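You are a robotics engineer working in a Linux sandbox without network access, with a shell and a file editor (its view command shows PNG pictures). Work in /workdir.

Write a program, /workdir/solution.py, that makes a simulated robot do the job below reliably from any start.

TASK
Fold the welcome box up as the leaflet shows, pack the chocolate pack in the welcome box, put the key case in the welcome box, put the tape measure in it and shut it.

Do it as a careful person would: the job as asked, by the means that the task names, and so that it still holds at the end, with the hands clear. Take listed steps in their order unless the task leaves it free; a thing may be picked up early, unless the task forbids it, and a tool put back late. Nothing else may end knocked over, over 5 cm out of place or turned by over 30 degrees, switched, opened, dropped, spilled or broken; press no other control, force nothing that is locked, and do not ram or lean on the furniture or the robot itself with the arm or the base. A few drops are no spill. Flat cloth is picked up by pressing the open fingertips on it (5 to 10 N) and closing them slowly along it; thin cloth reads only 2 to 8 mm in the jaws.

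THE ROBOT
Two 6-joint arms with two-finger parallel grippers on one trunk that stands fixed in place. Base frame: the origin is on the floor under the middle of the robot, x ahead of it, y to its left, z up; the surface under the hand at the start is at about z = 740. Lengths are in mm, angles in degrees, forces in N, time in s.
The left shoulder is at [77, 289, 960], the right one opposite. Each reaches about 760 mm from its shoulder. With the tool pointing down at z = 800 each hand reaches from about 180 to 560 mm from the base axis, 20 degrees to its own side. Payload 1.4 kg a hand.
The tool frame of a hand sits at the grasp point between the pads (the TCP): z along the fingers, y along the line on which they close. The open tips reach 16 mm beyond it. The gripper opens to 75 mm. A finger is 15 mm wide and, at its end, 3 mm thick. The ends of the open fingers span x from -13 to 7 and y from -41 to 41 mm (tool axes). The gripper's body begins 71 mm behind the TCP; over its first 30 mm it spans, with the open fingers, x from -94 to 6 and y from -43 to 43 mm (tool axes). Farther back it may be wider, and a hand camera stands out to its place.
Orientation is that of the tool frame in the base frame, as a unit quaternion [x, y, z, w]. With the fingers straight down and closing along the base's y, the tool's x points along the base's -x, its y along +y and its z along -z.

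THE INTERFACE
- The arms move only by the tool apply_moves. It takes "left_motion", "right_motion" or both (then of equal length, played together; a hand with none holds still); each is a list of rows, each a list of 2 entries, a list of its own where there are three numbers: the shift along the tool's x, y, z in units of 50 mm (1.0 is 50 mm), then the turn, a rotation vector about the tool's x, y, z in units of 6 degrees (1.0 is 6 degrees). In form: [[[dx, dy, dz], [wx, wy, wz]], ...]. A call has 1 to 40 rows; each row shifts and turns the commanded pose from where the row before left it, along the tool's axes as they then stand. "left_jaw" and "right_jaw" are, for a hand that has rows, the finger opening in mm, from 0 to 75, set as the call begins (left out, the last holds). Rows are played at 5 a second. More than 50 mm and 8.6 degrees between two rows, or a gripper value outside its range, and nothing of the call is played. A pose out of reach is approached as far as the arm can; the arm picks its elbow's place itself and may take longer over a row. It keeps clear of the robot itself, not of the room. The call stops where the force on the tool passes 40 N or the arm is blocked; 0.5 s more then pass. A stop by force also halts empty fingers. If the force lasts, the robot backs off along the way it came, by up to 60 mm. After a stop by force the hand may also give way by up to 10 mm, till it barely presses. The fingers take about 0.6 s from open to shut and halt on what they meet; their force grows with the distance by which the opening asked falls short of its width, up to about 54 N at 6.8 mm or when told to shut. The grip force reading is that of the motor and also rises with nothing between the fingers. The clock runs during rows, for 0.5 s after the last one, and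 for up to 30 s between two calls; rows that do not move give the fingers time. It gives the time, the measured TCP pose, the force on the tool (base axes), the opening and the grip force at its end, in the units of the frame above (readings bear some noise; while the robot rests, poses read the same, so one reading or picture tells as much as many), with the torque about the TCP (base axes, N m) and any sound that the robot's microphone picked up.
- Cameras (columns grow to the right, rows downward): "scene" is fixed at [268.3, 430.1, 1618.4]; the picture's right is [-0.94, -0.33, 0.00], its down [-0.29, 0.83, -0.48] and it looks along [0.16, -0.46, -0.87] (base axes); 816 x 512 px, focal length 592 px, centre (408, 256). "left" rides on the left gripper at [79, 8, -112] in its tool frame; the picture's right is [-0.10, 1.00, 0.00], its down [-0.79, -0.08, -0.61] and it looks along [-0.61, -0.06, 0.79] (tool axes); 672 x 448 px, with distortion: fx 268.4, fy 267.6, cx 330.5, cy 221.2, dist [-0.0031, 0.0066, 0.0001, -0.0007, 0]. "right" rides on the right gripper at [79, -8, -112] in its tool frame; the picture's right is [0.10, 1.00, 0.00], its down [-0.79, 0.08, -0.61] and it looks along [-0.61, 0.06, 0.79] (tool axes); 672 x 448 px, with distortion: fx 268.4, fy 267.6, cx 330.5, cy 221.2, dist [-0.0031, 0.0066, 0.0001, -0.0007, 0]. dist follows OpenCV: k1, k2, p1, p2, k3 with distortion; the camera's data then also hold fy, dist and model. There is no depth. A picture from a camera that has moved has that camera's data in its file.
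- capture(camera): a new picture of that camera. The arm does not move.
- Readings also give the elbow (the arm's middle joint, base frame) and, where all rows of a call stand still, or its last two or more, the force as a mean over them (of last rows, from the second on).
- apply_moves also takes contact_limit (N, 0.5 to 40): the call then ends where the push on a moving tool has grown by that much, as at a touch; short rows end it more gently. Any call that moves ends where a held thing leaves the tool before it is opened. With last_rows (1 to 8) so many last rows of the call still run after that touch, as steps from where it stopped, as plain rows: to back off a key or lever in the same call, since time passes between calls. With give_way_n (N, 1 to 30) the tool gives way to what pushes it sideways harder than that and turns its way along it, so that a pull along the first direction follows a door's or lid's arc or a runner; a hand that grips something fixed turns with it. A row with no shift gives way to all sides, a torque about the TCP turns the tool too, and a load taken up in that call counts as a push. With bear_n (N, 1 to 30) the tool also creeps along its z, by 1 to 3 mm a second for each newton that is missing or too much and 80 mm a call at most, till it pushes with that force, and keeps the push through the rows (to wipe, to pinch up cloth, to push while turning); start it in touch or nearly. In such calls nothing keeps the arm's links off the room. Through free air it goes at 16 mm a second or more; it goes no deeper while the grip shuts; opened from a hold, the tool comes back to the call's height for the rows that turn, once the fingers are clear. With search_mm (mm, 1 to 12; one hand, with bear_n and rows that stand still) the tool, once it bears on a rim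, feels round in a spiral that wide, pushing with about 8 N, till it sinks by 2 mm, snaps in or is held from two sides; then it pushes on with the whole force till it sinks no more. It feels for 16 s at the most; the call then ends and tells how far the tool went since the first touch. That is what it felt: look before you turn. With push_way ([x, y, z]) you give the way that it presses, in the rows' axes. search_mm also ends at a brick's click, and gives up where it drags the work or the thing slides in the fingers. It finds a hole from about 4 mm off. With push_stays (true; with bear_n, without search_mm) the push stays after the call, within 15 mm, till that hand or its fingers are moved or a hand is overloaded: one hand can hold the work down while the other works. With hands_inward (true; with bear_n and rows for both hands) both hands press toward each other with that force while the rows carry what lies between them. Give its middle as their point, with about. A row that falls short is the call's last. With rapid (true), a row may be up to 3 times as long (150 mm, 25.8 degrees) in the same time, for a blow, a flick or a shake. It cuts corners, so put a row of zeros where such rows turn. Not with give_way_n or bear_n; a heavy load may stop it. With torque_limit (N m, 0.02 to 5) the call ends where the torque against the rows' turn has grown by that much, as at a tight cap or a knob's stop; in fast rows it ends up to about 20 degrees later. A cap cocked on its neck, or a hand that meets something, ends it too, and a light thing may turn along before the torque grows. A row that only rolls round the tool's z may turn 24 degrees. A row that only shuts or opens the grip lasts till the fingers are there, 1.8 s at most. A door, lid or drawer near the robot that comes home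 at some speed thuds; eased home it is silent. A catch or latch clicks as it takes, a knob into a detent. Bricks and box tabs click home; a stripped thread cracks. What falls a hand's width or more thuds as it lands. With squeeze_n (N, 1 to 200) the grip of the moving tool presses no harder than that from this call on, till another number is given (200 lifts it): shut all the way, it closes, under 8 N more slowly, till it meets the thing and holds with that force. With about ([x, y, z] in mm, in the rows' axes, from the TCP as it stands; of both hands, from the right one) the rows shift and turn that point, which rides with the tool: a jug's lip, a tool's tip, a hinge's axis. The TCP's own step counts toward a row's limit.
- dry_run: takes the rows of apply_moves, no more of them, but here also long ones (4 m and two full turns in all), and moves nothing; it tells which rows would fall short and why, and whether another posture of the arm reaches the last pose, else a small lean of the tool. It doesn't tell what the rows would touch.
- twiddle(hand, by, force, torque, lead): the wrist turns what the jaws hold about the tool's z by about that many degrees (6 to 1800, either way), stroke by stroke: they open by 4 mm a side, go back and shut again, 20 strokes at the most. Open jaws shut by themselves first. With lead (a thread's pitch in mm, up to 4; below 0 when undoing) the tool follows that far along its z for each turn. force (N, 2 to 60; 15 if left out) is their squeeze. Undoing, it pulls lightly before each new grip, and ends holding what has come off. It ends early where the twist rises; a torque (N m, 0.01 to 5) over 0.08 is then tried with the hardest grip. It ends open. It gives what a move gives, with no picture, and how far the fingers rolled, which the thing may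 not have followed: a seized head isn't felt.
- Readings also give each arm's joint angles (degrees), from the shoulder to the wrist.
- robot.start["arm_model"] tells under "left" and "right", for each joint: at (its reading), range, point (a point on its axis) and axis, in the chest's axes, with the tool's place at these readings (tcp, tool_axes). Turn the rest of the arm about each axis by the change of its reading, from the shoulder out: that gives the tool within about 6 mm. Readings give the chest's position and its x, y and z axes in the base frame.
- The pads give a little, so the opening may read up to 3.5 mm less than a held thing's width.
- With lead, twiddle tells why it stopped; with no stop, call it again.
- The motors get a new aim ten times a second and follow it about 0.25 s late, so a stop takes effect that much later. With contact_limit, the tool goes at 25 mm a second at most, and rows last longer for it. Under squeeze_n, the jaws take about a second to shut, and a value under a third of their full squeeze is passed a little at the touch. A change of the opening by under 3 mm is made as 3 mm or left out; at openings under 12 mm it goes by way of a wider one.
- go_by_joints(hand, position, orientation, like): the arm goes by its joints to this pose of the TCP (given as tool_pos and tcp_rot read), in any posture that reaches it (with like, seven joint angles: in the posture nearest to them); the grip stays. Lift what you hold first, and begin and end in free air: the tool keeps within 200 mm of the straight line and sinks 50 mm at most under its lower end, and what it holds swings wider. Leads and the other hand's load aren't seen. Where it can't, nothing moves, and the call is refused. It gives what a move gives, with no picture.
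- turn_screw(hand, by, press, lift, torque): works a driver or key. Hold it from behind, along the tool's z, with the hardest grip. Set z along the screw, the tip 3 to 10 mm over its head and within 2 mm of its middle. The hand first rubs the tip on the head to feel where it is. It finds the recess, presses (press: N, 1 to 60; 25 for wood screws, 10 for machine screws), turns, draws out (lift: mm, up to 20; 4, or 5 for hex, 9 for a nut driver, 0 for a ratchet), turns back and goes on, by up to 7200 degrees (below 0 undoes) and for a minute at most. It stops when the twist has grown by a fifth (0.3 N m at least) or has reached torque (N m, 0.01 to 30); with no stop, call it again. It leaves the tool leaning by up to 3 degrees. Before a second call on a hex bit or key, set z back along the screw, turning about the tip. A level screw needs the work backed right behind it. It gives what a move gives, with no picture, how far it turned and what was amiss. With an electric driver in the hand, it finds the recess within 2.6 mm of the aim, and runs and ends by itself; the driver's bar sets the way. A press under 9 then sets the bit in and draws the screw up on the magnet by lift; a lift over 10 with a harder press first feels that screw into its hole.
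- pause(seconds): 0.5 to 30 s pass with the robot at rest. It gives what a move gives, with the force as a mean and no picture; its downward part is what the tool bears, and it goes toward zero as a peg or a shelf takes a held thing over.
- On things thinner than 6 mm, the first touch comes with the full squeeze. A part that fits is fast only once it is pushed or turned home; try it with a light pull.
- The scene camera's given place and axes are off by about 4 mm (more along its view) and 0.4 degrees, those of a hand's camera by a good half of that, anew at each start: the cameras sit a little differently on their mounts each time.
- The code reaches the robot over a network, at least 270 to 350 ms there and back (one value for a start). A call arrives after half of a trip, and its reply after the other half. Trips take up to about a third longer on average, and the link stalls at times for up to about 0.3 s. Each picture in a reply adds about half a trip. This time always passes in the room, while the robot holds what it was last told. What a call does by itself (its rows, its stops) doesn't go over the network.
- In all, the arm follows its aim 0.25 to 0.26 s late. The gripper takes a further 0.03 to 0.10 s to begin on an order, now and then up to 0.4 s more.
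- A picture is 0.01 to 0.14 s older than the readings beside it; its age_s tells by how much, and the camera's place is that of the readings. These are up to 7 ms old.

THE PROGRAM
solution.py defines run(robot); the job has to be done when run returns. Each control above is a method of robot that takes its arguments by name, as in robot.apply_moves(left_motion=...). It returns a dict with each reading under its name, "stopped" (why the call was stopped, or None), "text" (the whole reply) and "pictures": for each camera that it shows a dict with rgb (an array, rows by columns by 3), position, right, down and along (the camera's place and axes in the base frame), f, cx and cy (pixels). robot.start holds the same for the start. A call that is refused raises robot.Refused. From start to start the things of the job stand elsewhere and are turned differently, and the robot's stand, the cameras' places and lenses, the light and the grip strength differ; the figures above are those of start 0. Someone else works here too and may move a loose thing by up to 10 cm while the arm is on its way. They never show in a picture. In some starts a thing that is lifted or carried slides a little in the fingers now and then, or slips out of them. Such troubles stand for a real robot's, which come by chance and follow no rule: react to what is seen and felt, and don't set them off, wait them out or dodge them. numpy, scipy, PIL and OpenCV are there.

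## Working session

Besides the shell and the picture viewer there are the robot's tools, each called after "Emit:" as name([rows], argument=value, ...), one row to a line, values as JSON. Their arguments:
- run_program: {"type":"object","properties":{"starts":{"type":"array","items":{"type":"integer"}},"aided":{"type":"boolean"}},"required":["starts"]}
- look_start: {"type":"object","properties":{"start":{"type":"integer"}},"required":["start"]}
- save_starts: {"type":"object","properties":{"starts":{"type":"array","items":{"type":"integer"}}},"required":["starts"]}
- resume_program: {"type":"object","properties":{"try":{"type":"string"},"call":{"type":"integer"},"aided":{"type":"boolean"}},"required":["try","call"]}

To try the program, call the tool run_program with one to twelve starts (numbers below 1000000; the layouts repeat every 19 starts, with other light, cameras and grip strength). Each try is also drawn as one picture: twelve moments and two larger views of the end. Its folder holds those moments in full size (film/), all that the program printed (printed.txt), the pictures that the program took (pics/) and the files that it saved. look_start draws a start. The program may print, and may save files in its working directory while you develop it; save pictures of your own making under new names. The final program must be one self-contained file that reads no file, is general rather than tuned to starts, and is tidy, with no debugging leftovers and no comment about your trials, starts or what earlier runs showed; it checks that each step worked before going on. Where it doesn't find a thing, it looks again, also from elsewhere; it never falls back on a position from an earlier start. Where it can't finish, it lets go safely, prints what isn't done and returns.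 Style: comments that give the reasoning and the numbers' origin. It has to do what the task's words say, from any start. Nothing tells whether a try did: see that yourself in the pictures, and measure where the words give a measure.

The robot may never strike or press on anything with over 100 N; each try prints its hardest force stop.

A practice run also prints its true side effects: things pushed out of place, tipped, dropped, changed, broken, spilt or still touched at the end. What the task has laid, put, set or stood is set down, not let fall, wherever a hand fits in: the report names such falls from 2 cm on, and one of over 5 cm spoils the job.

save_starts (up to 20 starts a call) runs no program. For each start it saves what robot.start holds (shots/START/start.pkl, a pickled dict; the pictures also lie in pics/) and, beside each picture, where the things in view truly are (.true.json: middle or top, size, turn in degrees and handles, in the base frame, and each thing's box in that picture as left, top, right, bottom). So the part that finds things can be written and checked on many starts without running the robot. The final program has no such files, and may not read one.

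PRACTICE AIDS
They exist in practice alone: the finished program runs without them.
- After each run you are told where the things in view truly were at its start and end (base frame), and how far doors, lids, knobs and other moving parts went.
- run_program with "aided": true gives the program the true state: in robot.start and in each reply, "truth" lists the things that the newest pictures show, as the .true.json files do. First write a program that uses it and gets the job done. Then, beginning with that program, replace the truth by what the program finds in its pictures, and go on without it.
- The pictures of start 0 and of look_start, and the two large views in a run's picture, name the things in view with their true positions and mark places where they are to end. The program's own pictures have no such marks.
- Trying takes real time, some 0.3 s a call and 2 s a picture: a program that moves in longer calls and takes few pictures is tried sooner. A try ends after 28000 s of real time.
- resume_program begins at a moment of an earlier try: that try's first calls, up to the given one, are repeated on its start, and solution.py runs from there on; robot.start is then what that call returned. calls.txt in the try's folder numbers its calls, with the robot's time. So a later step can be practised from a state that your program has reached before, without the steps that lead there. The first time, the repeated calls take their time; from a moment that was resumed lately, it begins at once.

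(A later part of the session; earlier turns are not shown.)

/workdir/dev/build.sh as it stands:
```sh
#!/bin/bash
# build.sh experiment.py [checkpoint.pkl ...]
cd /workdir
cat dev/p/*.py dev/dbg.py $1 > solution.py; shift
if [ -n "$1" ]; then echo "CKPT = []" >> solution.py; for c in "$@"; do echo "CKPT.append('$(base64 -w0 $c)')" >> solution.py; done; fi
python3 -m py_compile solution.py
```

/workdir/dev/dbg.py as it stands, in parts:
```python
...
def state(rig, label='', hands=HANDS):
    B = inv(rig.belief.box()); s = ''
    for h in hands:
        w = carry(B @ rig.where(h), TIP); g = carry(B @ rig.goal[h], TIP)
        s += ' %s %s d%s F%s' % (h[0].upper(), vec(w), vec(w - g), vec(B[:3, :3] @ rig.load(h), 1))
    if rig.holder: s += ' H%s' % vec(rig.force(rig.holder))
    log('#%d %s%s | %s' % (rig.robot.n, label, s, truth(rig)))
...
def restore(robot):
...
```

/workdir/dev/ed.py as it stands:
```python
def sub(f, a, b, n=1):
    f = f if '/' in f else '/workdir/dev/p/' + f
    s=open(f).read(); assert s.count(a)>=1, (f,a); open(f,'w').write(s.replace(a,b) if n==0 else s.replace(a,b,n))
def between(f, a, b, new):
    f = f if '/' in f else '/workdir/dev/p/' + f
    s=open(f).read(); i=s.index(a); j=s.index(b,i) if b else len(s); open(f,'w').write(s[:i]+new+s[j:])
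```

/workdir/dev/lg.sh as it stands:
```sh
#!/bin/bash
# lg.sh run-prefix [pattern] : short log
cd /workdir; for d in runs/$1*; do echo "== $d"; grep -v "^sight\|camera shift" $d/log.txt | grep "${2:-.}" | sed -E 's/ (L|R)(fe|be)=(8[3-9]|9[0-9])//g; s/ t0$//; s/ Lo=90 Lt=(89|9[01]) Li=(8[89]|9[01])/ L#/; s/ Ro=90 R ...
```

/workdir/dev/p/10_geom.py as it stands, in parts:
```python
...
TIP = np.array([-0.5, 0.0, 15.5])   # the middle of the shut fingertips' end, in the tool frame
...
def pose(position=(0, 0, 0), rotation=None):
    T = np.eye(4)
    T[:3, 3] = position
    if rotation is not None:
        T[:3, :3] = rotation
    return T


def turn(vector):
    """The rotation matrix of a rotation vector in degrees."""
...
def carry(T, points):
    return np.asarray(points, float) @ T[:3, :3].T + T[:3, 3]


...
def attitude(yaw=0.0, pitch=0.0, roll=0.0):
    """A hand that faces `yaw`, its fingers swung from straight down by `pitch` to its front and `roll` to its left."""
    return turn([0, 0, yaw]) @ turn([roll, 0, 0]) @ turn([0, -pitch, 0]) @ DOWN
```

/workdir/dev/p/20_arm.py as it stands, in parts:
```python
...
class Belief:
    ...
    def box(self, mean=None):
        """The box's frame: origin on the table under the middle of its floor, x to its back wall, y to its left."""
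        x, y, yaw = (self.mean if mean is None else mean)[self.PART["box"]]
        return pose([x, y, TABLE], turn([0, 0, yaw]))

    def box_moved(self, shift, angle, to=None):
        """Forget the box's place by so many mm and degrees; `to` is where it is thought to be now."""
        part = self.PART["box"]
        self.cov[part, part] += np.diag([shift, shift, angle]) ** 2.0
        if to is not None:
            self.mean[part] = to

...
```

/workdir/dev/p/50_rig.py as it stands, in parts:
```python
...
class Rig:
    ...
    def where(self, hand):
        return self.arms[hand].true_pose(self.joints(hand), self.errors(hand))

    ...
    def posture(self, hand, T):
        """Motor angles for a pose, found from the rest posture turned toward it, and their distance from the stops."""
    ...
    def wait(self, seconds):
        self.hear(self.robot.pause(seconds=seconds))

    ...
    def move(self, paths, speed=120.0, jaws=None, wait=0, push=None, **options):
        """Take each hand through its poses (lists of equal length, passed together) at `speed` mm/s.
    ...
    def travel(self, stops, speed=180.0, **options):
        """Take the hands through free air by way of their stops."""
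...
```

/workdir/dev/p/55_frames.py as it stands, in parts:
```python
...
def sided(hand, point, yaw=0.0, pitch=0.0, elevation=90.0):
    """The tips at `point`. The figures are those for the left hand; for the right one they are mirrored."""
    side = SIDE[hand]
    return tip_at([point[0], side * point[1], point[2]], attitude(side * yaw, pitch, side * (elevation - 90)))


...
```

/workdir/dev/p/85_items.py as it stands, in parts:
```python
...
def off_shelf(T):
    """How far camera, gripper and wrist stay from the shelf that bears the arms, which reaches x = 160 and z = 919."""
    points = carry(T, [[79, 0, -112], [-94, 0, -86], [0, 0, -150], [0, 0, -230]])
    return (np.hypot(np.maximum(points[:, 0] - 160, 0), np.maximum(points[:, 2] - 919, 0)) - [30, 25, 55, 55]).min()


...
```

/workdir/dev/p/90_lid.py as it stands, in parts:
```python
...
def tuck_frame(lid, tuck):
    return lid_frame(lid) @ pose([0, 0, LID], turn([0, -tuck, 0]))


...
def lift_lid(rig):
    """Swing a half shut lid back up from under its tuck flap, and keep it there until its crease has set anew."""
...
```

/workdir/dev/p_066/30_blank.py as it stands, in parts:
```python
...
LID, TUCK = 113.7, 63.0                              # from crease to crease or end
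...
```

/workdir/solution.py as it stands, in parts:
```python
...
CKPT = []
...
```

```bash
cd /workdir; dev/lg.sh 081 . 200
```

```text
== runs/081_start7
>> lifting the lid again
#502 under L (-57,67,107) d(-2,1,-1) F(0.4,-0.2,0.2) | F=90 B=91 lid=45 tuck=56 L# Lw=95 Rw=95 box 445,-6 y1
#503 lifted L (-37,66,152) d(-1,0,-2) F(0.7,0.2,1.3) | F=90 B=90 lid=29 tuck=50 L# Lw=95 Rw=95 box 440,-10 y4
#504 lifted L (13,66,189) d(0,0,1) F(0.2,0.3,1.3) | F=90 B=90 lid=35 tuck=46 L# Lw=95 Rw=95 box 456,-19 y-4
#505 lifted L (72,66,199) d(-1,0,1) F(0.4,0.1,0.7) | F=90 B=90 lid=35 tuck=46 L# Lw=95 Rw=95 box 456,-19 y-4
#513 seen 4v q0.88? err (0.1,-0.3,0.9) Lw+8 Rw+6 | lid=35 tuck=46 Lo=90 Lt=90 Lw=95 R# Rw=95 box 456,-19 y-4
>> lifting the lid again
#516 under L (-50,70,133) d(-2,4,-1) F(0.9,-2.6,-2.1) | F=90 B=90 lid=37 tuck=51 L# Lw=95 Rw=94 box 459,-31 y-2
#517 lifted L (-24,68,169) d(-2,2,-2) F(0.3,-0.3,0.6) | F=90 B=90 lid=24 tuck=47 L# Lw=95 Rw=94 box 457,-38 y0
#518 lifted L (23,68,193) d(-2,2,-2) F(0.4,-0.2,0.8) | F=90 B=90 lid=19 tuck=44 L# Lw=95 Rw=94 box 483,-47 y-13
#519 lifted L (77,66,201) d(1,0,1) F(0.6,-0.3,0.3) | F=90 B=90 lid=35 tuck=44 L# Lw=95 Rw=94 box 483,-47 y-13
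#527 seen 4v q0.89 err (-0.0,-0.5,0.9)  | lid=35 tuck=44 Lo=90 Lt=90 Lw=95 R# Rw=94 box 483,-47 y-13
>> lifting the lid again
#530 under L (-51,68,137) d(-4,2,1) F(0.5,-1.1,-1.0) | F=90 B=90 lid=36 tuck=50 L# Lw=95 Rt=90 Rw=94 box 484,-61 y-11
#531 lifted L (-22,67,172) d(-2,1,-1) F(0.6,-0.3,0.3) | F=90 B=90 lid=24 tuck=47 L# Lw=95 Rt=90 Rw=94 box 483,-68 y-9
SNAG the left hand cannot reach [507.  25. 940.] (joints [ 18.  60.  33.  78.  33. -77.])
#541 seen 4v q0.87 err (0.1,-0.3,0.6) Lw+4 | lid=35 tuck=47 Lo=90 Lt=90 Lw=95 R# Rw=94 box 485,-69 y-10
>> lifting the lid again
#544 under L (-47,68,135) d(-1,2,0) F(0.4,-1.1,-1.0) | F=90 B=89 lid=36 tuck=51 L# Lw=95 Rt=90 Rw=94 box 487,-83 y-8
#545 lifted L (-23,67,169) d(-2,1,-2) F(0.4,0.2,1.2) | F=90 B=89 lid=24 tuck=48 L# Lw=94 Rt=90 Rw=94 box 484,-90 y-6
SNAG the left hand cannot reach [513.   3. 942.] (joints [ 21.  58.  36.  69.  34. -68.])
#555 seen 4v q0.87? err (0.7,-0.7,0.6) Lw+5 Rw+3 | lid=35 tuck=48 Lo=90 Lt=90 Lw=94 R# Rw=94 box 486,-92 y-7
GAVE UP GiveUp('lifting the lid again')
end tuck=48 L# Lw=94 R# Rw=94 box 486,-92 y-7 t0 t 1233.3
```

```bash
cd /workdir; cat > dev/ck.py <<'EOF'
# usage: from ck import *; rig = load('runs/080_start7/ck_500.pkl')
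import os, pickle, base64
_here = os.getcwd(); os.chdir('/tmp')
import glob
exec(''.join(open(f).read() for f in sorted(glob.glob('/workdir/dev/p/*.py')) + ['/workdir/dev/dbg.py', '/workdir/dev/stub.py']), globals())
os.chdir(_here)
def load(f):
    global CKPT
    raw = open(f, 'rb').read(); CKPT = [base64.b64encode(raw)]
    class R: start = pickle.loads(raw)['d']['reply']; Refused = Exception
    return restore(R())
EOF
cat > /tmp/t.py <<'EOF'
import sys; sys.path.insert(0,'/workdir/dev')
from ck import *
rig = load('runs/080_start7/ck_500.pkl')
for x in (405, 440):
  rig.belief.mean[-3:] = [x, 0, 0]
  for lid, tuck in ((49,56),(30,66)):
    for pitch in (36, 46):
      out=[]
      for phi in (40,50,60,68,76):
        P = carry(tuck_frame(lid,tuck), [0,60,40])
        T = rig.belief.box() @ pose(P, turn([0,-phi,0]) @ attitude(-90, pitch)) @ pose(-TIP)
        q, room = rig.posture('left', T)
        out.append('%d: room %d shelf %d' % (phi, room, off_shelf(T)))
      print(x, lid, tuck, pitch, out)
EOF
python3 /tmp/t.py
```

```text
405 49 56 36 ['40: room 24 shelf 55', '50: room 17 shelf 32', '60: room 11 shelf 0', '68: room 8 shelf -25', '76: room -9 shelf -51']
405 49 56 46 ['40: room 19 shelf 55', '50: room 13 shelf 26', '60: room 7 shelf -3', '68: room 2 shelf -25', '76: room -18 shelf -40']
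405 30 66 36 ['40: room 33 shelf 94', '50: room 25 shelf 70', '60: room 17 shelf 36', '68: room 13 shelf 9', '76: room 7 shelf -18']
405 30 66 46 ['40: room 28 shelf 96', '50: room 20 shelf 67', '60: room 14 shelf 37', '68: room 10 shelf 14', '76: room 0 shelf -4']
440 49 56 36 ['40: room 30 shelf 83', '50: room 22 shelf 48', '60: room 16 shelf 14', '68: room 13 shelf -12', '76: room -4 shelf -32']
440 49 56 46 ['40: room 26 shelf 80', '50: room 19 shelf 51', '60: room 13 shelf 23', '68: room 7 shelf 5', '76: room -11 shelf -5']
440 30 66 36 ['40: room 39 shelf 124', '50: room 30 shelf 89', '60: room 23 shelf 55', '68: room 19 shelf 28', '76: room 9 shelf 5']
440 30 66 46 ['40: room 34 shelf 121', '50: room 27 shelf 91', '60: room 20 shelf 63', '68: room 16 shelf 42', '76: room 5 shelf 26']
```

```bash
cd /workdir; cat > /tmp/e3.py <<'EOF'
import sys; sys.path.insert(0,'dev')
from ed import *
between('90_lid.py', "def lift_lid(rig):", "def shut_lid", '''def lift_lid(rig):
    """Swing a half shut lid back up by the end of its tuck flap, and keep it there until its crease has set anew."""
    hand, lid, tuck = "left", rig.angles["lid"], rig.angles["tuck"]

    def under(angle, off=0.0, drawn=0.0):
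        # The flap's end bears on the front finger's pad and gives way by 0.4 of the lid's turn.
        # Tilted by more than 45 degrees, the wrist would meet the shelf.
        bent = tuck - 0.4 * (lid - angle)
        end = pose(carry(tuck_frame(angle, bent), [0, 0, TUCK]), turn([0, -min(angle + bent, 45), 0]))
        return rig.belief.box() @ end @ sided(hand, (35 - off, 45, drawn - 22), -90, 36)

    rig.travel({hand: under(lid, 12, 50)}, jaws={hand: 70})
    rig.move({hand: under(lid, 12)}, 80)
    state(rig, 'under', [hand])  # dev
    rig.angles.update(lid=3, tuck=tuck - 0.3 * lid)
    # Slowly, so that the crease yields on the way and the push stays too light to slide the box.
    for angles in np.linspace(lid, -12, 9).reshape(3, 3):
        rig.move({hand: [under(a) for a in angles]}, 25)
        state(rig, 'lifted', [hand])  # dev
    rig.wait(8)
    state(rig, 'held', [hand])  # dev
    rig.move({hand: [under(0, 15), under(0, 25, 60)]}, 100)
    rig.belief.box_moved(10, 4)


''')
EOF
python3 /tmp/e3.py; dev/build.sh dev/stub.py runs/080_start7/ck_478.pkl runs/080_start7/ck_500.pkl
```

```text
(no output)
```

Emit:
resume_program(try="080_start7", call=500, aided=true)

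```text
start 7: the program ran to its end; ended at 1566 s after 220 calls; force stops 0; side effects: none; picture: runs/082_start7/film.png
truly, at the start (base frame, mm): welcome box middle [355.0, -33.0, 741.0], turned -95.0 degrees; chocolate pack middle [352.0, -375.0, 748.0], turned -70.0 degrees; welcome box inside top [359.0, -33.0, 743.0], turned -95.0 degrees; key case middle [415.0, 371.0, 748.0], turned -99.0 degrees; tape measure middle [477.0, 241.0, 748.0], turned -164.0 degrees; welcome box right outer wall middle [342.0, -170.0, 741.0], turned to -0.0 degrees (shut 90.0, open 0.0); welcome box right front ear middle [251.0, -150.0, 741.0], turned to -0.0 degrees (shut 90.0, open 0.0); welcome box right wall top middle [338.0, -208.0, 741.0], turned to 0.0 degrees (shut 90.0, open 0.0); welcome box right inner wall middle [335.0, -245.0, 741.0], turned to 0.0 degrees (shut 90.0, open 0.0); welcome box front wall middle [262.0, -24.0, 741.0], turned to 0.0 degrees (shut 90.0, open 0.0); welcome box right back ear middle [435.0, -167.0, 741.0], turned to 0.0 degrees (shut 90.0, open 0.0); welcome box left front ear middle [275.0, 101.0, 741.0], turned to -0.0 degrees (shut 90.0, open 0.0); welcome box back wall middle [448.0, -42.0, 741.0], turned to -0.0 degrees (shut 90.0, open 0.0); welcome box left inner wall middle [374.0, 179.0, 741.0], turned to 0.0 degrees (shut 90.0, open 0.0); welcome box left wall top middle [371.0, 142.0, 741.0], turned to 0.0 degrees (shut 90.0, open 0.0); welcome box left outer wall middle [367.0, 104.0, 741.0], turned to -0.0 degrees (shut 90.0, open 0.0)
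truly, at the end (base frame, mm): welcome box middle [439.0, 7.0, 741.0], turned -93.0 degrees; chocolate pack middle [433.0, 17.0, 751.0], turned 89.0 degrees; welcome box inside top [443.0, 7.0, 743.0], turned -93.0 degrees; key case middle [431.0, 6.0, 767.0], turned 89.0 degrees; tape measure middle [432.0, 7.0, 783.0], turned -5.0 degrees; welcome box left lid wing middle [441.0, 97.0, 830.0], turned to 94.7 degrees (shut 90.0, open 0.0); welcome box right lid wing middle [432.0, -83.0, 830.0], turned to 94.5 degrees (shut 90.0, open 0.0); welcome box left wall top middle [444.0, 107.0, 811.0], turned to 90.2 degrees (shut 90.0, open 0.0); welcome box right wall top middle [434.0, -93.0, 811.0], turned to 90.2 degrees (shut 90.0, open 0.0); welcome box tuck flap middle [382.0, 10.0, 881.0], turned to 55.6 degrees (shut 90.0, open 0.0); welcome box left outer wall middle [444.0, 110.0, 776.0], turned to 89.6 degrees (shut 90.0, open 0.0); welcome box right outer wall middle [434.0, -97.0, 776.0], turned to 89.6 degrees (shut 90.0, open 0.0); welcome box left inner wall middle [444.0, 103.0, 777.0], turned to 89.3 degrees (shut 90.0, open 0.0); welcome box lid middle [454.0, 6.0, 849.0], turned to 46.5 degrees (shut 90.0, open 0.0); welcome box front wall middle [380.0, 10.0, 776.0], turned to 90.2 degrees (shut 90.0, open 0.0); welcome box back wall middle [497.0, 4.0, 776.0], turned to 91.1 degrees (shut 90.0, open 0.0)
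truly, parts that move: welcome box right outer wall turns from 90 (shut) to 0 (open) degrees: -0 at the start, -0 to 89.6 on the way, 89.6 at the end; welcome box right front ear turns from 90 (shut) to 0 (open) degrees: -0 at the start, -0 to 89.5 on the way, 89.5 at the end; welcome box right wall top turns from 90 (shut) to 0 (open) degrees: 0 at the start, 0 to 90.3 on the way, 90.2 at the end; welcome box right inner wall turns from 90 (shut) to 0 (open) degrees: 0 at the start, 0 to 89.2 on the way, 89.2 at the end; welcome box front wall turns from 90 (shut) to 0 (open) degrees: 0 at the start, 0 to 90.2 on the way, 90.2 at the end; welcome box right back ear turns from 90 (shut) to 0 (open) degrees: 0 at the start, 0 to 89.5 on the way, 89.5 at the end; welcome box left front ear turns from 90 (shut) to 0 (open) degrees: -0 at the start, -0 to 89.5 on the way, 89.5 at the end; welcome box back wall turns from 90 (shut) to 0 (open) degrees: -0 at the start, -0 to 91.1 on the way, 91.1 at the end
shutting the lid: the tuck flap stayed outside; looking again
shutting the lid: the tuck flap stayed outside; looking again
shutting the lid: the tuck flap stayed outside; looking again
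shutting the lid: the tuck flap stayed outside; looking again
gave up shutting the lid
```

```bash
cd /workdir; dev/lg.sh 082 . 200
```

```text
== runs/082_start7
>> lifting the lid again
#502 under L (-52,44,140) d(0,-1,0) F(0.6,-0.3,-0.1) | F=90 B=91 lid=45 tuck=56 Lo=90 Lt=90 Lw=95 Ro=90 Rt=90 Rw=95 box 442,6 y-2
#503 lifted L (-22,44,188) d(-1,-1,0) F(1.7,-0.7,-1.1) | F=90 B=90 lid=30 tuck=48 Lo=90 Lt=90 Lw=95 Ro=90 Rt=90 Rw=95 box 442,6 y-2
#504 lifted L (28,44,228) d(-5,-1,-4) F(1.3,-0.1,0.1) | F=90 B=89 lid=13 tuck=40 Lo=90 Lt=90 Lw=95 Ro=90 Rt=90 Rw=95 box 442,6 y-2
#505 lifted L (98,44,229) d(-5,-1,-2) F(1.1,-0.2,-0.8) | F=90 B=89 lid=-3 tuck=36 Lo=90 Lt=90 Lw=95 Ro=90 Rt=90 Rw=95 box 454,8,744 y-7 t3
#506 held L (99,44,229) d(-4,-1,-2) F(1.2,-0.4,-1.0) | F=90 B=89 lid=-6 tuck=36 Lo=90 Lt=90 Lw=95 Ro=90 Rt=90 Rw=95 box 454,8 y-7
#510 seen 2v q0.93 err (-1.6,-0.5,0.2)  | F=90 lid=8 tuck=43 L# Lw=95 R# Rw=95 box 454,8 y-7
>> setting the box straight
#513 pinch 2.6 L (-59,32,50) d(1,2,0) F(-0.4,-0.3,0.4) | F=90 B=89 lid=8 tuck=55 L# Lw=95 R# box 452,9 y-7
#519 seen 2v q0.96 err (-0.1,-0.2,0.3) tuck-11 | tuck=55 L# Lw=95 R# Rw=95 box 418,2 y1
>> folding the tuck flap
#522 pinch 2.2 2.6 L (21,60,207) d(1,0,3) F(1.3,-0.9,-0.6) R (-61,-52,48) d(-1,0,-4) F(-0.1,-0.0,-0.2) | F=90 B=89 lid=6 tuck=45 Lt=90 Lw=95 R# Rw=95 box 417,2 y1
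#523 creased L (72,60,183) d(-2,0,1) F(6.0,-2.7,-1.8) R (-60,-52,48) d(-1,0,-3) F(-0.1,0.1,-0.6) | F=90 B=88 lid=-20 tuck=98 Lt=90 Lw=95 R# Rw=95 box 418,2 y1
#530 seen 2v q0.97 err (0.5,0.1,0.2)  | tuck=56 L# Lw=95 R# Rw=95 box 418,2 y1
>> shutting the lid
#532 in L (-9,16,148) d(-2,0,-1) F(2.3,0.0,-2.1) | F=90 B=91 lid=41 tuck=78 L# Lw=95 Rt=90 Rw=95 box 418,2 y1
#533 104 L (-10,17,133) d(0,2,-2) F(2.1,0.1,-2.0) | F=90 B=90 lid=48 tuck=82 L# Lw=95 Rt=90 Rw=95 box 429,2 y-1
#534 117 L (-13,18,128) d(-5,2,-4) F(2.6,-0.1,-2.5) | F=90 B=90 lid=52 tuck=83 L# Lw=95 Rt=90 Ri=89 Rw=95 box 434,3 y-2
#535 lid 46 L (-18,19,118) d(-1,3,-2) F(2.8,-0.7,-3.2) | F=90 B=90 lid=58 tuck=83 L# Lw=95 Rt=90 Rw=95 box 436,3 y-2
#536 lid 55 L (-25,20,102) d(-1,4,-5) F(1.6,0.3,-1.2) | F=90 B=91 lid=66 tuck=81 L# Lw=95 Rt=90 Rw=95 box 438,3 y-2
#537 lid 65 L (-33,21,87) d(-4,5,-6) F(2.9,-1.5,-3.8) | F=90 B=91 lid=74 tuck=75 L# Lw=95 Rt=90 Rw=95 box 438,3 y-2
#538 open L (-39,20,86) d(-5,4,-6) F(-0.4,0.6,-0.6) | F=90 B=91 lid=75 tuck=58 L# Lw=95 Rt=90 Rw=95 box 438,3 y-2
#539 open L (-45,20,91) d(0,4,-4) F(-0.8,0.4,-1.2) | F=90 B=91 lid=76 tuck=56 L# Lw=95 Rt=90 Rw=95 box 438,3 y-2
flap [    0.  3917.  2732. -2738.] [12.  0. -6.]
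SNAG the tuck flap stayed outside
#551 seen 4v q0.88 err (0.8,0.5,-0.0) Lw+12 | F=90 B=91 lid=43 tuck=56 Lo=90 Lt=90 Lw=95 Ro=90 Rt=90 Rw=95 box 438,3 y-2
>> lifting the lid again
#554 under L (-50,44,143) d(-1,-1,-0) F(0.6,-0.1,-0.7) | F=90 B=91 lid=43 tuck=56 Lo=90 Lt=90 Lw=95 Ro=90 Rt=90 Rw=95 box 438,3 y-2
#555 lifted L (-20,45,189) d(-2,0,-0) F(0.3,-0.0,-0.3) | F=90 B=90 lid=29 tuck=50 Lo=90 Lt=90 Lw=95 Ro=90 Rt=90 Rw=95 box 438,3 y-2
#556 lifted L (29,44,226) d(-4,-1,-5) F(0.6,0.1,0.2) | F=90 B=89 lid=12 tuck=44 Lo=90 Lt=90 Lw=95 Ro=90 Rt=90 Rw=95 box 438,3 y-2 t1
#557 lifted L (95,44,230) d(-5,-1,-3) F(0.4,0.3,0.1) | F=90 B=89 lid=-10 tuck=39 Lo=90 Lt=90 Lw=95 Ro=90 Rt=90 Rw=95 box 440,4 y-3
#558 held L (95,44,230) d(-5,-1,-3) F(0.4,0.3,0.1) | F=90 B=89 lid=-10 tuck=39 Lo=90 Lt=90 Lw=95 Ro=90 Rt=90 Rw=95 box 440,4 y-3
#562 seen 2v q0.93 err (0.1,-0.1,0.2)  | tuck=45 L# Lw=95 R# Rw=95 box 440,4 y-3
>> setting the box straight
#565 pinch 2.6 L (-60,29,50) d(-1,-1,-0) F(-0.4,0.5,0.5) | F=90 B=89 lid=3 L# Lw=95 R# box 439,4 y-3
#574 seen 4v q0.95 err (-0.7,-0.4,0.3)  | lid=3 tuck=53 L# Lw=95 R# Rw=95 box 420,2 y1
>> folding the tuck flap
#578 pinch 2.2 2.6 L (28,61,203) d(1,1,1) F(-4.2,1.9,3.2) R (-61,-51,48) d(-2,1,-3) F(-0.7,-1.7,1.7) | F=90 B=89 lid=3 tuck=53 Lw=95 R# Rw=95 box 418,2 y1
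#579 creased L (72,61,183) d(-1,1,2) F(3.1,-1.5,-1.0) R (-61,-52,48) d(-1,0,-3) F(-0.6,-1.5,1.5) | F=90 B=88 lid=-19 tuck=97 Lt=90 Lw=95 R# box 419,2 y1
#586 seen 2v q0.96 err (-0.2,-0.6,0.1)  | tuck=56 L# Lw=95 R# Rw=95 box 419,2 y1
>> shutting the lid
#588 in L (-11,18,142) d(-2,2,-4) F(1.6,0.2,-2.7) | F=90 B=90 lid=42 tuck=82 L# Lw=95 Rt=90 Rw=95 box 420,2 y1
#589 104 L (-13,21,128) d(-1,6,-5) F(1.9,-1.2,-4.6) | F=90 B=90 lid=49 tuck=84 L# Lw=95 Rt=90 Rw=95 box 431,3 y-1
#590 117 L (-17,22,124) d(-8,6,-6) F(2.4,-0.7,-3.6) | F=90 B=91 lid=54 tuck=86 L# Lw=95 Rt=90 Rw=95 box 431,3 y-1
#591 lid 47 L (-18,24,113) d(0,9,-6) F(2.8,-2.1,-5.2) | F=90 B=91 lid=61 tuck=80 L# Lw=95 Rt=90 Ri=89 Rw=95 box 441,4 y-2
#592 lid 56 L (-25,23,99) d(-1,8,-7) F(1.3,-0.4,-1.8) | F=90 B=91 lid=68 tuck=76 L# Lw=95 Rt=90 Ri=89 Rw=95 box 441,4 y-2
#593 lid 65 L (-33,24,83) d(-4,8,-11) F(0.4,0.2,-1.3) | F=90 B=91 lid=77 tuck=70 L# Lw=95 Rt=90 Ri=89 Rw=95 box 441,4 y-2
#594 open L (-37,22,82) d(-3,6,-9) F(-1.2,0.6,-0.1) | F=90 B=91 lid=78 tuck=56 L# Lw=95 Rt=90 Ri=89 Rw=95 box 441,4 y-2
#595 open L (-45,19,91) d(-1,4,-5) F(-0.9,0.9,0.2) | F=90 B=91 lid=76 tuck=56 L# Lw=95 Rt=90 Ri=89 Rw=95 box 441,4 y-2
flap [    0.  4516.  2584. -2716.] [15.  0. -6.]
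SNAG the tuck flap stayed outside
#607 seen 4v q0.86 err (0.6,0.5,0.0) Lw+7 | F=90 B=91 lid=45 tuck=56 Lo=90 Lt=90 Lw=95 Ro=90 Rt=90 Rw=95 box 441,4 y-2
>> lifting the lid again
#610 under L (-51,44,139) d(0,-1,-0) F(0.1,-0.0,-0.1) | F=90 B=91 lid=45 tuck=56 Lo=90 Lt=90 Lw=95 Ro=90 Rt=90 Rw=95 box 441,4 y-2
#611 lifted L (-22,44,186) d(-1,-1,-1) F(0.4,0.1,-0.2) | F=90 B=90 lid=30 tuck=50 Lo=90 Lt=90 Lw=95 Ro=90 Rt=90 Rw=95 box 441,4 y-2
#612 lifted L (29,44,228) d(-4,-1,-4) F(0.7,0.0,0.2) | F=90 B=89 lid=12 tuck=42 Lo=90 Lt=90 Lw=95 Ro=90 Rt=90 Rw=95 box 441,4 y-2
#613 lifted L (95,44,228) d(-6,-1,-4) F(0.1,0.5,0.6) | F=90 B=89 lid=-11 tuck=39 Lo=90 Lt=90 Lw=95 Ro=90 Rt=90 Rw=95 box 441,4 y-3
#614 held L (95,44,229) d(-6,-1,-3) F(0.3,0.3,0.1) | F=90 B=89 lid=-11 tuck=39 Lo=90 Lt=90 Lw=95 Ro=90 Rt=90 Rw=95 box 441,4 y-3
#618 seen 2v q0.93 err (0.5,0.4,0.9)  | tuck=45 L# Lw=95 R# Rw=95 box 441,4 y-3
>> setting the box straight
#621 pinch 2.6 L (-59,27,51) d(0,-3,1) F(-0.1,0.6,-0.1) | F=90 B=89 lid=1 L# Lw=95 R# box 441,4 y-3
#630 seen 4v q0.95 err (-0.7,-0.6,0.0)  | lid=3 tuck=56 L# Lw=95 Ro=90 Rt=90 Rw=95 box 420,4 y1
>> folding the tuck flap
#634 pinch 2.2 2.6 L (29,61,200) d(2,1,-1) F(-4.9,2.3,2.8) R (-61,-52,48) d(-2,0,-4) F(-0.7,-1.2,0.8) | F=90 B=89 lid=3 tuck=56 Lw=95 R# Rw=95 box 418,4 y0
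#635 creased L (72,62,183) d(-1,2,1) F(6.1,-3.0,-1.9) R (-61,-52,48) d(-2,0,-3) F(-0.8,-1.4,1.0) | F=90 B=88 lid=-18 tuck=97 Lt=90 Lw=95 R# box 418,4 y0
#642 seen 2v q0.96 err (0.8,-0.8,0.9)  | tuck=56 L# Lw=95 R# Rw=95 box 418,4 y0
>> shutting the lid
#644 in L (-10,18,140) d(1,3,-3) F(1.5,0.1,-1.8) | F=90 B=90 lid=44 tuck=80 L# Lw=95 Rt=90 Rw=94 box 425,4 y-1
#645 104 L (-17,20,125) d(-3,4,-6) F(1.7,-0.4,-3.2) | F=90 B=90 lid=52 tuck=83 L# Lw=95 Rt=90 Rw=94 box 430,5 y-1
#646 117 L (-16,22,119) d(-5,6,-9) F(1.2,0.0,-1.8) | F=90 B=91 lid=58 tuck=77 L# Lw=95 Rt=90 Rw=94 box 439,5 y-3
#647 lid 48 L (-23,22,109) d(-4,7,-9) F(1.5,-0.6,-2.2) | F=90 B=91 lid=64 tuck=75 L# Lw=95 Rt=90 Rw=94 box 439,5 y-3
#648 lid 56 L (-30,22,96) d(-5,7,-10) F(0.5,0.2,-0.8) | F=90 B=91 lid=71 tuck=71 L# Lw=95 Rt=90 Rw=94 box 439,5 y-3
#649 lid 65 L (-36,23,80) d(-7,8,-13) F(-0.5,0.7,-0.3) | F=90 B=91 lid=78 tuck=66 L# Lw=95 Rt=90 Rw=94 box 439,5 y-3
#650 open L (-40,22,81) d(-6,6,-10) F(-2.9,3.0,3.3) | F=90 B=91 lid=78 tuck=56 L# Lw=95 Rt=90 Rw=94 box 439,5 y-3
#651 open L (-48,18,90) d(-3,3,-6) F(-1.9,3.4,4.1) | F=90 B=91 lid=77 tuck=56 L# Lw=95 Rt=90 Rw=94 box 439,5 y-3
flap [    0.  4339.  1456. -3369.] [12.  -3.  -7.5]
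SNAG the tuck flap stayed outside
#663 seen 4v q0.85 err (1.3,0.1,0.4) Lw+15 | F=90 B=91 lid=46 tuck=56 Lo=90 Lt=90 Lw=95 Ro=90 Rt=90 Rw=94 box 439,6 y-3
>> lifting the lid again
#666 under L (-53,45,136) d(-2,0,0) F(3.1,-1.6,-3.0) | F=90 B=91 lid=46 tuck=56 Lo=90 Lt=90 Lw=95 Ro=90 Rt=90 Rw=94 box 439,6 y-3
#667 lifted L (-24,44,182) d(-2,-1,-1) F(0.9,-0.1,-0.4) | F=90 B=91 lid=31 tuck=50 Lo=90 Lt=90 Lw=95 Ro=90 Rt=90 Rw=94 box 439,6 y-3
#668 lifted L (25,43,224) d(-6,-2,-5) F(-0.0,0.8,0.7) | F=90 B=89 lid=14 tuck=40 Lo=90 Lt=90 Lw=95 Ro=90 Rt=90 Rw=94 box 439,6 y-3
#669 lifted L (93,44,228) d(-6,-1,-5) F(-0.4,0.9,1.3) | F=90 B=89 lid=-10 tuck=38 Lo=90 Lt=90 Lw=95 Ro=90 Rt=90 Rw=94 box 439,6 y-3
#670 held L (94,44,228) d(-6,-1,-5) F(0.2,0.5,1.2) | F=90 B=89 lid=-10 tuck=38 Lo=90 Lt=90 Lw=95 Ro=90 Rt=90 Rw=94 box 439,6 y-3
#674 seen 2v q0.94 err (0.2,-0.6,0.6)  | tuck=43 L# Lw=95 R# Rw=94 box 439,6 y-3
>> setting the box straight
#677 pinch 2.6 L (-59,28,52) d(0,-2,2) F(0.1,0.5,-0.8) | F=90 B=89 lid=3 L# Lw=95 R# box 438,6 y-3
#686 seen 4v q0.94 err (-0.7,-0.6,0.1)  | lid=3 tuck=55 L# Lw=95 Ro=90 Rt=90 Rw=94 box 421,5 y1
>> folding the tuck flap
#690 pinch 2.2 2.6 L (26,60,201) d(0,0,0) F(0.9,-0.5,-0.7) R (-60,-52,49) d(-1,0,-3) F(-0.2,-0.1,-0.4) | F=90 B=89 lid=4 tuck=54 Lw=95 R# Rw=94 box 420,5 y1
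#691 creased L (70,60,183) d(-3,0,2) F(10.4,-4.6,-3.1) R (-60,-52,48) d(0,0,-3) F(-0.3,-0.1,-0.4) | F=90 B=88 lid=-19 tuck=97 Lt=90 Lw=95 R# box 421,4 y1
#698 seen 2v q0.96 err (0.9,-0.4,0.1)  | tuck=56 L# Lw=95 R# Rw=94 box 420,4 y1
>> shutting the lid
#700 in L (-11,16,141) d(-2,0,-5) F(1.8,0.6,-1.9) | F=90 B=90 lid=46 tuck=77 L# Lw=95 Rt=90 Rw=94 box 421,4 y1
#701 104 L (-14,21,124) d(-1,5,-8) F(1.1,0.1,-2.1) | F=90 B=90 lid=56 tuck=73 L# Lw=95 Rt=90 Ri=89 Rw=94 box 436,6 y-2
#702 117 L (-18,21,120) d(-8,5,-10) F(0.7,1.4,0.4) | F=90 B=90 lid=59 tuck=74 L# Lw=95 Rt=90 Rw=94 box 439,6 y-3
#703 lid 47 L (-25,23,110) d(-7,7,-9) F(0.9,0.6,-0.1) | F=90 B=90 lid=64 tuck=73 L# Lw=95 Rt=90 Rw=94 box 439,6 y-3
#704 lid 56 L (-29,23,97) d(-5,7,-10) F(1.0,0.5,-0.2) | F=90 B=90 lid=71 tuck=72 L# Lw=95 Rt=90 Rw=94 box 439,6 y-3
#705 lid 65 L (-35,22,83) d(-6,7,-11) F(1.5,0.2,-1.4) | F=90 B=90 lid=78 tuck=69 L# Lw=95 Rt=90 Rw=94 box 439,6 y-3
#706 open L (-40,20,83) d(-6,5,-8) F(-2.2,2.6,3.0) | F=90 B=91 lid=78 tuck=56 L# Lw=95 Rt=90 Rw=94 box 439,6 y-3
#707 open L (-47,19,90) d(-2,4,-6) F(-1.1,1.5,1.2) | F=90 B=91 lid=77 tuck=56 L# Lw=95 Rt=90 Rw=94 box 439,6 y-3
flap [    0.  4733.  2269. -2689.] [12. -3. -6.]
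SNAG the tuck flap stayed outside
#719 seen 4v q0.88? err (0.7,-0.5,0.4) Lw+5 Rw+3 | F=90 B=91 lid=46 tuck=56 Lo=90 Lt=90 Lw=95 Ro=90 Rt=90 Rw=94 box 439,7 y-3
GAVE UP GiveUp('shutting the lid')
end F=90 B=91 lid=46 tuck=56 Lo=90 Lt=90 Lw=95 Ro=90 Rt=90 Rw=94 box 439,7 y-3 t0 t 1566.0
```

```bash
cd /workdir; cat > dev/tucksim.py <<'EOF'
import numpy as np, itertools, sys
from scipy.optimize import minimize
L, T, H0, D = 113.7, 63.0, 69.85, 59.3
s, c = lambda a: np.sin(np.radians(a)), lambda a: np.cos(np.radians(a))
def crease(l): return np.array([D - L*s(l), H0 + L*c(l)])
def along(a): return np.array([-s(a), c(a)])
def normal(a): return np.array([c(a), s(a)])
def on_tuck(l, t, r, off=1.35): return crease(l) + r*along(l+t) + off*normal(l+t)
K = 4.0  # N mm / deg
def contacts(x, front, opening, tilt, b):
    l, t = x[:2]; f = front + x[2:4] - [b, 0]; j = normal(tilt); up = along(tilt); rear = f + opening*j
    C = crease(l); out = []
    r, n = (f - C) @ along(l+t), (f - C) @ normal(l+t) - 1.35
    end = C + T*along(l+t) + 1.35*normal(l+t); e = (end - f) @ j
    if n < 0 and e < 0:   # tip is under the flap's plane and the end is in front of the pad: least penetration
        if -n < -e or (end - f) @ up < 0: out.append((-n, -normal(l+t)))
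        else: out.append((-e, j))
    n2 = (rear - C) @ normal(l) - 1.35
    if n2 < 0 and (rear - C) @ along(l) < 0: out.append((-n2, -normal(l)))
    return out, r
def run(path, l0, t0, err, ratio=1.0, soft=(4, 3), mu=0.44, W=2.6, verbose=False):
    x = np.array([l0, t0, 0, 0.]); b = 0.0; trace = []; push = np.zeros(2); last = None
    for (front, opening, tilt, ff, secs, name) in path:
        if callable(ff): ff = ff(push, x[2:4])
        if last is None: last = (front, opening, tilt)
        n = max(2, int(np.linalg.norm(front - last[0]) / 2.5 + abs(opening - last[1]) / 2.5 + np.linalg.norm(ff - push)))
        for a in np.arange(1, n+1) / n:
            fr, op, ti, p = last[0] + a*(front - last[0]) + err, last[1] + a*(opening - last[1]), last[2] + a*(tilt - last[2]), push + a*(ff - push)
            for _ in range(30):
                def E(y): return np.pi/180*K/2*((y[0]-l0)**2 + ratio*(y[1]-t0)**2) + (y[2:4]**2/2/soft).sum() - p @ y[2:4] + sum(3*d*d for d, _ in contacts(y, fr, op, ti, b)[0])
                x = minimize(E, x, method='BFGS', options=dict(gtol=2e-3)).x
                F = p - x[2:4]/soft
                over = abs(F[0]) - mu*(W - F[1])
                if over < 0.05: break
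                b += np.sign(F[0])*min(2*over, 2)
            dt = secs / n
            l0 += max(0.595*x[0] - l0, 0)*dt/4; t0 += max(0.595*x[1] - t0, 0)*dt/4
        last, push = (front, opening, tilt), ff
        if name:
            trace.append((name, *x[:2], contacts(x, fr, op, ti, b)[1], b, *F))
            if verbose: print('  %-6s lid %3.0f tuck %3.0f r %3.0f box %3.0f F %4.1f %4.1f' % trace[-1])
    return trace
def firmer(least): 
    def f(push, d): p = push - d/np.array([4, 3]); return np.array([np.clip(p[0], 0, 2.5), np.clip(p[1], -10, -least)])
    return f
def make(lid, tuck, R=40., last=90, gain=1.1, op0=60, tilt1=0, add=4, squeeze=((104, 50), (117, 42)), R2=None):
    tucks, tilts = np.linspace(tuck, last, 6), np.linspace(12, tilt1, 6)
    lids = np.minimum(lid + gain*(tucks - tuck)*(1 + L*c(tucks)/R), 50)
    path = [(on_tuck(lid, tuck, R, 20), op0, 12, np.zeros(2), 0, '')]
    path += [(on_tuck(a, t, R), op0, ti, -4*(t - tuck)/R*normal(a+t), 0.4, 'in' * (t == last)) for a, t, ti in zip(lids, tucks, tilts)]
    taken = lids[-1] + add
    for (t, op), r in zip(squeeze, R2 or (40, 40)): path.append((on_tuck(taken, t, r), op, taken + t/2 - 88, firmer(3.5), 1.2, str(t)))
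    for a in np.linspace(taken, 56, 3)[1:]: path.append((on_tuck(a, t, r), op, a + t/2 - 88, firmer(3), 1.2, 'l%d' % a))
    return path
if __name__ == '__main__':
    for err in ((0,0),(-3,0),(3,0),(0,3),(0,-3)):
        print(err); run(make(0, 55), 0, 55, np.array(err, float), verbose=True)
EOF
time python3 dev/tucksim.py
```

```text
(0, 0)Traceback (most recent call last):
  File "/workdir/dev/tucksim.py", line 57, in <module>
    print(err); run(make(0, 55), 0, 55, np.array(err, float), verbose=True)
                    ~~~~^^^^^^^
  File "/workdir/dev/tucksim.py", line 50, in make
    path += [(on_tuck(a, t, R), op0, ti, -4*(t - tuck)/R*normal(a+t), 0.4, 'in' * (t == last)) for a, t, ti in zip(lids, tucks, tilts)]
                                                                           ~~~~~^~~~~~~~~~~~~
TypeError: can't multiply sequence by non-int of type 'numpy.bool'

real	0m0.388s
user	0m0.460s
sys	0m0.033s
```

```bash
cd /workdir; sed -i "s/'in' \* (t == last)/'in' * int(t == last)/" dev/tucksim.py; nproc; time python3 dev/tucksim.py
```

```text
2
(0, 0)
  in     lid  54 tuck  61 r   8 box   0 F  1.2 -2.7
  104    lid  66 tuck  52 r  -4 box   0 F  1.5 -2.7
  117    lid  71 tuck  41 r -19 box   0 F  1.1 -2.7
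  l49    lid  77 tuck  44 r -15 box   0 F  1.5 -2.5
  l56    lid  84 tuck  44 r -15 box   0 F  1.8 -2.4
(-3, 0)
  in     lid  52 tuck  65 r  14 box   0 F  1.3 -2.6
  104    lid  65 tuck  56 r   1 box   0 F  1.6 -2.7
  117    lid  71 tuck  44 r -15 box   0 F  1.2 -2.7
  l49    lid  76 tuck  47 r -11 box   0 F  1.6 -2.5
  l56    lid  83 tuck  47 r -11 box   0 F  1.9 -2.3
(3, 0)
  in     lid  55 tuck  57 r   2 box   0 F  1.1 -2.7
  104    lid  67 tuck  49 r  -7 box   0 F  1.3 -2.8
  117    lid  71 tuck  39 r -22 box   0 F  1.0 -2.8
  l49    lid  77 tuck  42 r -18 box   0 F  1.4 -2.6
  l56    lid  84 tuck  41 r -18 box   0 F  1.8 -2.5
(0, 3)
  in     lid  51 tuck  62 r  10 box   0 F  1.1 -2.6
  104    lid  64 tuck  54 r  -1 box   0 F  1.4 -2.7
  117    lid  69 tuck  43 r -17 box   0 F  1.1 -2.7
  l49    lid  75 tuck  45 r -14 box   0 F  1.5 -2.5
  l56    lid  82 tuck  45 r -14 box   0 F  1.8 -2.4
(0, -3)
  in     lid  56 tuck  59 r   5 box   0 F  1.3 -2.7
  104    lid  68 tuck  51 r  -5 box   0 F  1.5 -2.8
  117    lid  73 tuck  40 r -20 box   0 F  1.2 -2.8
  l49    lid  79 tuck  43 r -16 box   0 F  1.6 -2.6
  l56    lid  85 tuck  43 r -15 box   0 F  1.9 -2.4
real	0m1.583s
user	0m1.703s
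sys	0m0.036s
```

```bash
cd /workdir; cat > dev/tucksim.py <<'EOF'
import numpy as np, itertools, sys, math
L, T, H0, D = 113.7, 63.0, 69.85, 59.3
s, c = lambda a: np.sin(np.radians(a)), lambda a: np.cos(np.radians(a))
def crease(l): return np.array([D - L*s(l), H0 + L*c(l)])
def along(a): return np.array([-s(a), c(a)])
def normal(a): return np.array([c(a), s(a)])
def on_tuck(l, t, r, off=1.35): return crease(l) + r*along(l+t) + off*normal(l+t)
def cross(a, b): return a[0]*b[1] - a[1]*b[0]
def dot(a, b): return a[0]*b[0] + a[1]*b[1]
def run(path, l0, t0, eu, ez, mu_c, ratio=1.0, K=4.0, mu=0.44, W=2.6, verbose=False):
    """Overdamped dynamics, vectorised over the cases."""
    l0, t0, eu, ez, mu_c, ratio, K = (np.array(a, float) for a in np.broadcast_arrays(l0, t0, eu, ez, mu_c, ratio, K))
    l, t = l0.copy(), t0.copy(); z = 0*l; d = np.array([z, z]); b = z.copy(); push = np.array([z, z]); err = np.array([eu, ez]); soft = np.array([[4.], [3.]])
    stick = z.copy(); stick2 = z.copy(); rl = None; trace = {}; last = None; off = z > 1
    for (front, opening, tilt, ff, secs, name) in path:
        ff = ff(push, d) if callable(ff) else ff[:, None] + z
        if last is None: last = (front, opening, tilt)
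        n = int(secs*600) + 1
        for a in np.minimum(np.arange(1, n+1) / n * (1.25 if name else 1), 1):
            fr, op, ti, p = (last[0] + a*(front - last[0]))[:, None] + err, last[1] + a*(opening - last[1]), last[2] + a*(tilt - last[2]), push + a*(ff - push)
            f = fr + d - np.array([b, z]); j = normal(ti)[:, None]; rear = f + op*j; C = crease(l); al, no = along(l+t), normal(l+t)
            r, nn = dot(f - C, al), dot(f - C, no) - 1.35
            end = C + T*al + 1.35*no; e = dot(end - f, j); h = dot(end - f, along(ti)[:, None])
            off = np.where(off, h > 0, (r > T) & (nn < 0))
            N = np.where(off | (r > T), 0, 2*np.maximum(-nn, 0)); r2 = dot(rear - C, along(l)); n2 = dot(rear - C, normal(l)) - 1.35
            N2 = np.where(r2 < 0, 2*np.maximum(-n2, 0), 0); Np = np.where(off, 2*np.maximum(-e, 0), 0)
            if rl is None: rl = (r, r2, h)
            stick = np.where(off, np.clip(stick - 1.0*(h - rl[2]), -Np, Np), np.clip(stick + 1.0*(r - rl[0]), -mu_c*N, mu_c*N)); stick2 = np.clip(stick2 + 1.0*(r2 - rl[1]), -mu_c*N2, mu_c*N2); rl = (r, r2, h)
            F1 = np.where(off, Np*j + stick*along(ti)[:, None], -N*no + stick*al); P1 = np.where(off, end, f); F2 = -N2*normal(l) + stick2*along(l)
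            hinge = np.array([[D], [H0]])
            Mt = cross(P1 - C, F1) - K*ratio*(t - t0); Ml = cross(P1 - hinge, F1) + cross(rear - hinge, F2) - K*(l - l0)
            t = t + Mt*0.0018; l = l + Ml*0.0005; F = F1 + F2
            d = d + 0.1*(p - F - d/soft)
            b = b + 0.2*np.sign(F[0])*np.maximum(abs(F[0]) - mu*(W - F[1]), 0)
            dt = secs / n
            l0 = l0 + np.maximum(0.595*l - l0, 0)*dt/4; t0 = t0 + np.maximum(0.595*t - t0, 0)*dt/4
        last, push = (front, opening, tilt), ff
        if name: trace[name] = np.array([l, t, np.where(off, 63 + h, r), b, F[0], F[1], N2])
    return trace
def firmer(least):
    def f(push, d): p = push - d/np.array([[4], [3]]); return np.array([np.clip(p[0], 0, 2.5), np.clip(p[1], -10, -least)])
    return f
def make(lid, tuck, R=40., last=90, gain=1.1, op0=60, tilt0=12, tilt1=0, add=4, squeeze=((104, 50), (117, 42)), R2=(40, 40), secs=0.4):
    tucks, tilts = np.linspace(tuck, last, 6), np.linspace(tilt0, tilt1, 6)
    lids = np.minimum(lid + gain*(tucks - tuck)*(1 + L*c(tucks)/R), 50)
    path = [(on_tuck(lid, tuck, R, 20), op0, tilt0, np.zeros(2), 0, '')]
    path += [(on_tuck(a, t, R), op0, ti, -4*(t - tuck)/R*normal(a+t), secs, 'in' * int(t == last)) for a, t, ti in zip(lids, tucks, tilts)]
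    taken = lids[-1] + add
    for (t, op), r in zip(squeeze, R2): path.append((on_tuck(taken, t, r), op, taken + t/2 - 88, firmer(3.5), 1.4, str(t)))
    for a in np.linspace(taken, 56, 3)[1:]: path.append((on_tuck(a, t, r), op, a + t/2 - 88, firmer(3), 1.4, 'end' if a == 56 else 'mid'))
    return path
if __name__ == '__main__':
    cases = np.array([(m, eu, ez) for m in (0.1, 0.25, 0.4, 0.6) for eu, ez in ((0,0),(-4,0),(4,0),(0,4),(0,-4))], float)
    tr = run(make(0, 55), 0, 55, cases[:, 1], cases[:, 2], cases[:, 0])
    for i, k in enumerate(cases): print(k, ' | '.join('%s l%3.0f t%3.0f r%3.0f b%2.0f' % (n, *tr[n][:4, i]) for n in ('in', '104', '117', 'end')))
EOF
time python3 dev/tucksim.py
```

```text
[0.1 0.  0. ] in l 36 t 91 r 45 b 0 | 104 l 45 t 97 r 39 b 3 | 117 l 54 t 84 r 31 b21 | end l 67 t 75 r 32 b24
[ 0.1 -4.   0. ] in l 38 t 87 r 44 b 0 | 104 l 47 t 92 r 37 b 1 | 117 l 55 t 81 r 31 b18 | end l 67 t 74 r 31 b21
[0.1 4.  0. ] in l 36 t 92 r 45 b 2 | 104 l 44 t 98 r 39 b 6 | 117 l 54 t 85 r 31 b24 | end l 67 t 76 r 32 b28
[0.1 0.  4. ] in l 35 t 89 r 44 b 0 | 104 l 43 t 95 r 39 b 2 | 117 l 51 t 85 r 32 b19 | end l 64 t 76 r 32 b23
[ 0.1  0.  -4. ] in l 38 t 92 r 46 b 2 | 104 l 48 t 96 r 37 b 5 | 117 l 57 t 82 r 29 b23 | end l 69 t 74 r 31 b25
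[0.25 0.   0.  ] in l 37 t 90 r 46 b 1 | 104 l 44 t 97 r 40 b 2 | 117 l 50 t 97 r 34 b12 | end l 66 t 79 r 32 b23
[ 0.25 -4.    0.  ] in l 37 t 88 r 47 b 0 | 104 l 46 t 93 r 38 b 0 | 117 l 52 t 90 r 32 b13 | end l 66 t 77 r 32 b20
[0.25 4.   0.  ] in l 38 t 90 r 41 b 2 | 104 l 45 t 97 r 39 b 7 | 117 l 51 t 94 r 33 b18 | end l 66 t 78 r 32 b27
[0.25 0.   4.  ] in l 33 t 90 r 49 b 0 | 104 l 42 t 96 r 41 b 0 | 117 l 47 t 97 r 35 b11 | end l 63 t 80 r 33 b22
[ 0.25  0.   -4.  ] in l 40 t 89 r 42 b 2 | 104 l 47 t 97 r 38 b 4 | 117 l 54 t 92 r 31 b17 | end l 69 t 76 r 31 b24
[0.4 0.  0. ] in l 38 t 88 r 43 b 1 | 104 l 43 t 98 r 40 b 2 | 117 l 44 t109 r 39 b 3 | end l 58 t109 r 39 b 5
[ 0.4 -4.   0. ] in l 37 t 88 r 47 b 0 | 104 l 45 t 94 r 39 b 0 | 117 l 46 t105 r 37 b 2 | end l 59 t105 r 37 b 3
[0.4 4.  0. ] in l 39 t 88 r 39 b 2 | 104 l 46 t 94 r 38 b 9 | 117 l 46 t106 r 38 b11 | end l 59 t106 r 38 b11
[0.4 0.  4. ] in l 34 t 89 r 47 b 0 | 104 l 41 t 97 r 42 b 0 | 117 l 41 t108 r 40 b 1 | end l 56 t107 r 39 b 5
[ 0.4  0.  -4. ] in l 41 t 87 r 39 b 2 | 104 l 48 t 95 r 38 b 6 | 117 l 48 t107 r 37 b 7 | end l 61 t106 r 37 b 7
[0.6 0.  0. ] in l 39 t 87 r 41 b 1 | 104 l 44 t 96 r 40 b 4 | 117 l 44 t108 r 39 b 4 | end l 58 t108 r 39 b 5
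[ 0.6 -4.   0. ] in l 38 t 87 r 45 b 0 | 104 l 44 t 96 r 41 b 0 | 117 l 44 t108 r 39 b 0 | end l 57 t108 r 40 b 0
[0.6 4.  0. ] in l 39 t 87 r 38 b 2 | 104 l 47 t 92 r 37 b12 | 117 l 48 t103 r 36 b13 | end l 61 t103 r 36 b13
[0.6 0.  4. ] in l 35 t 88 r 45 b 0 | 104 l 40 t 99 r 43 b 0 | 117 l 40 t110 r 42 b 0 | end l 54 t110 r 42 b 1
[ 0.6  0.  -4. ] in l 42 t 86 r 38 b 2 | 104 l 49 t 93 r 37 b 8 | 117 l 49 t105 r 36 b 9 | end l 62 t104 r 36 b 9
real	0m0.639s
user	0m0.708s
sys	0m0.024s
```

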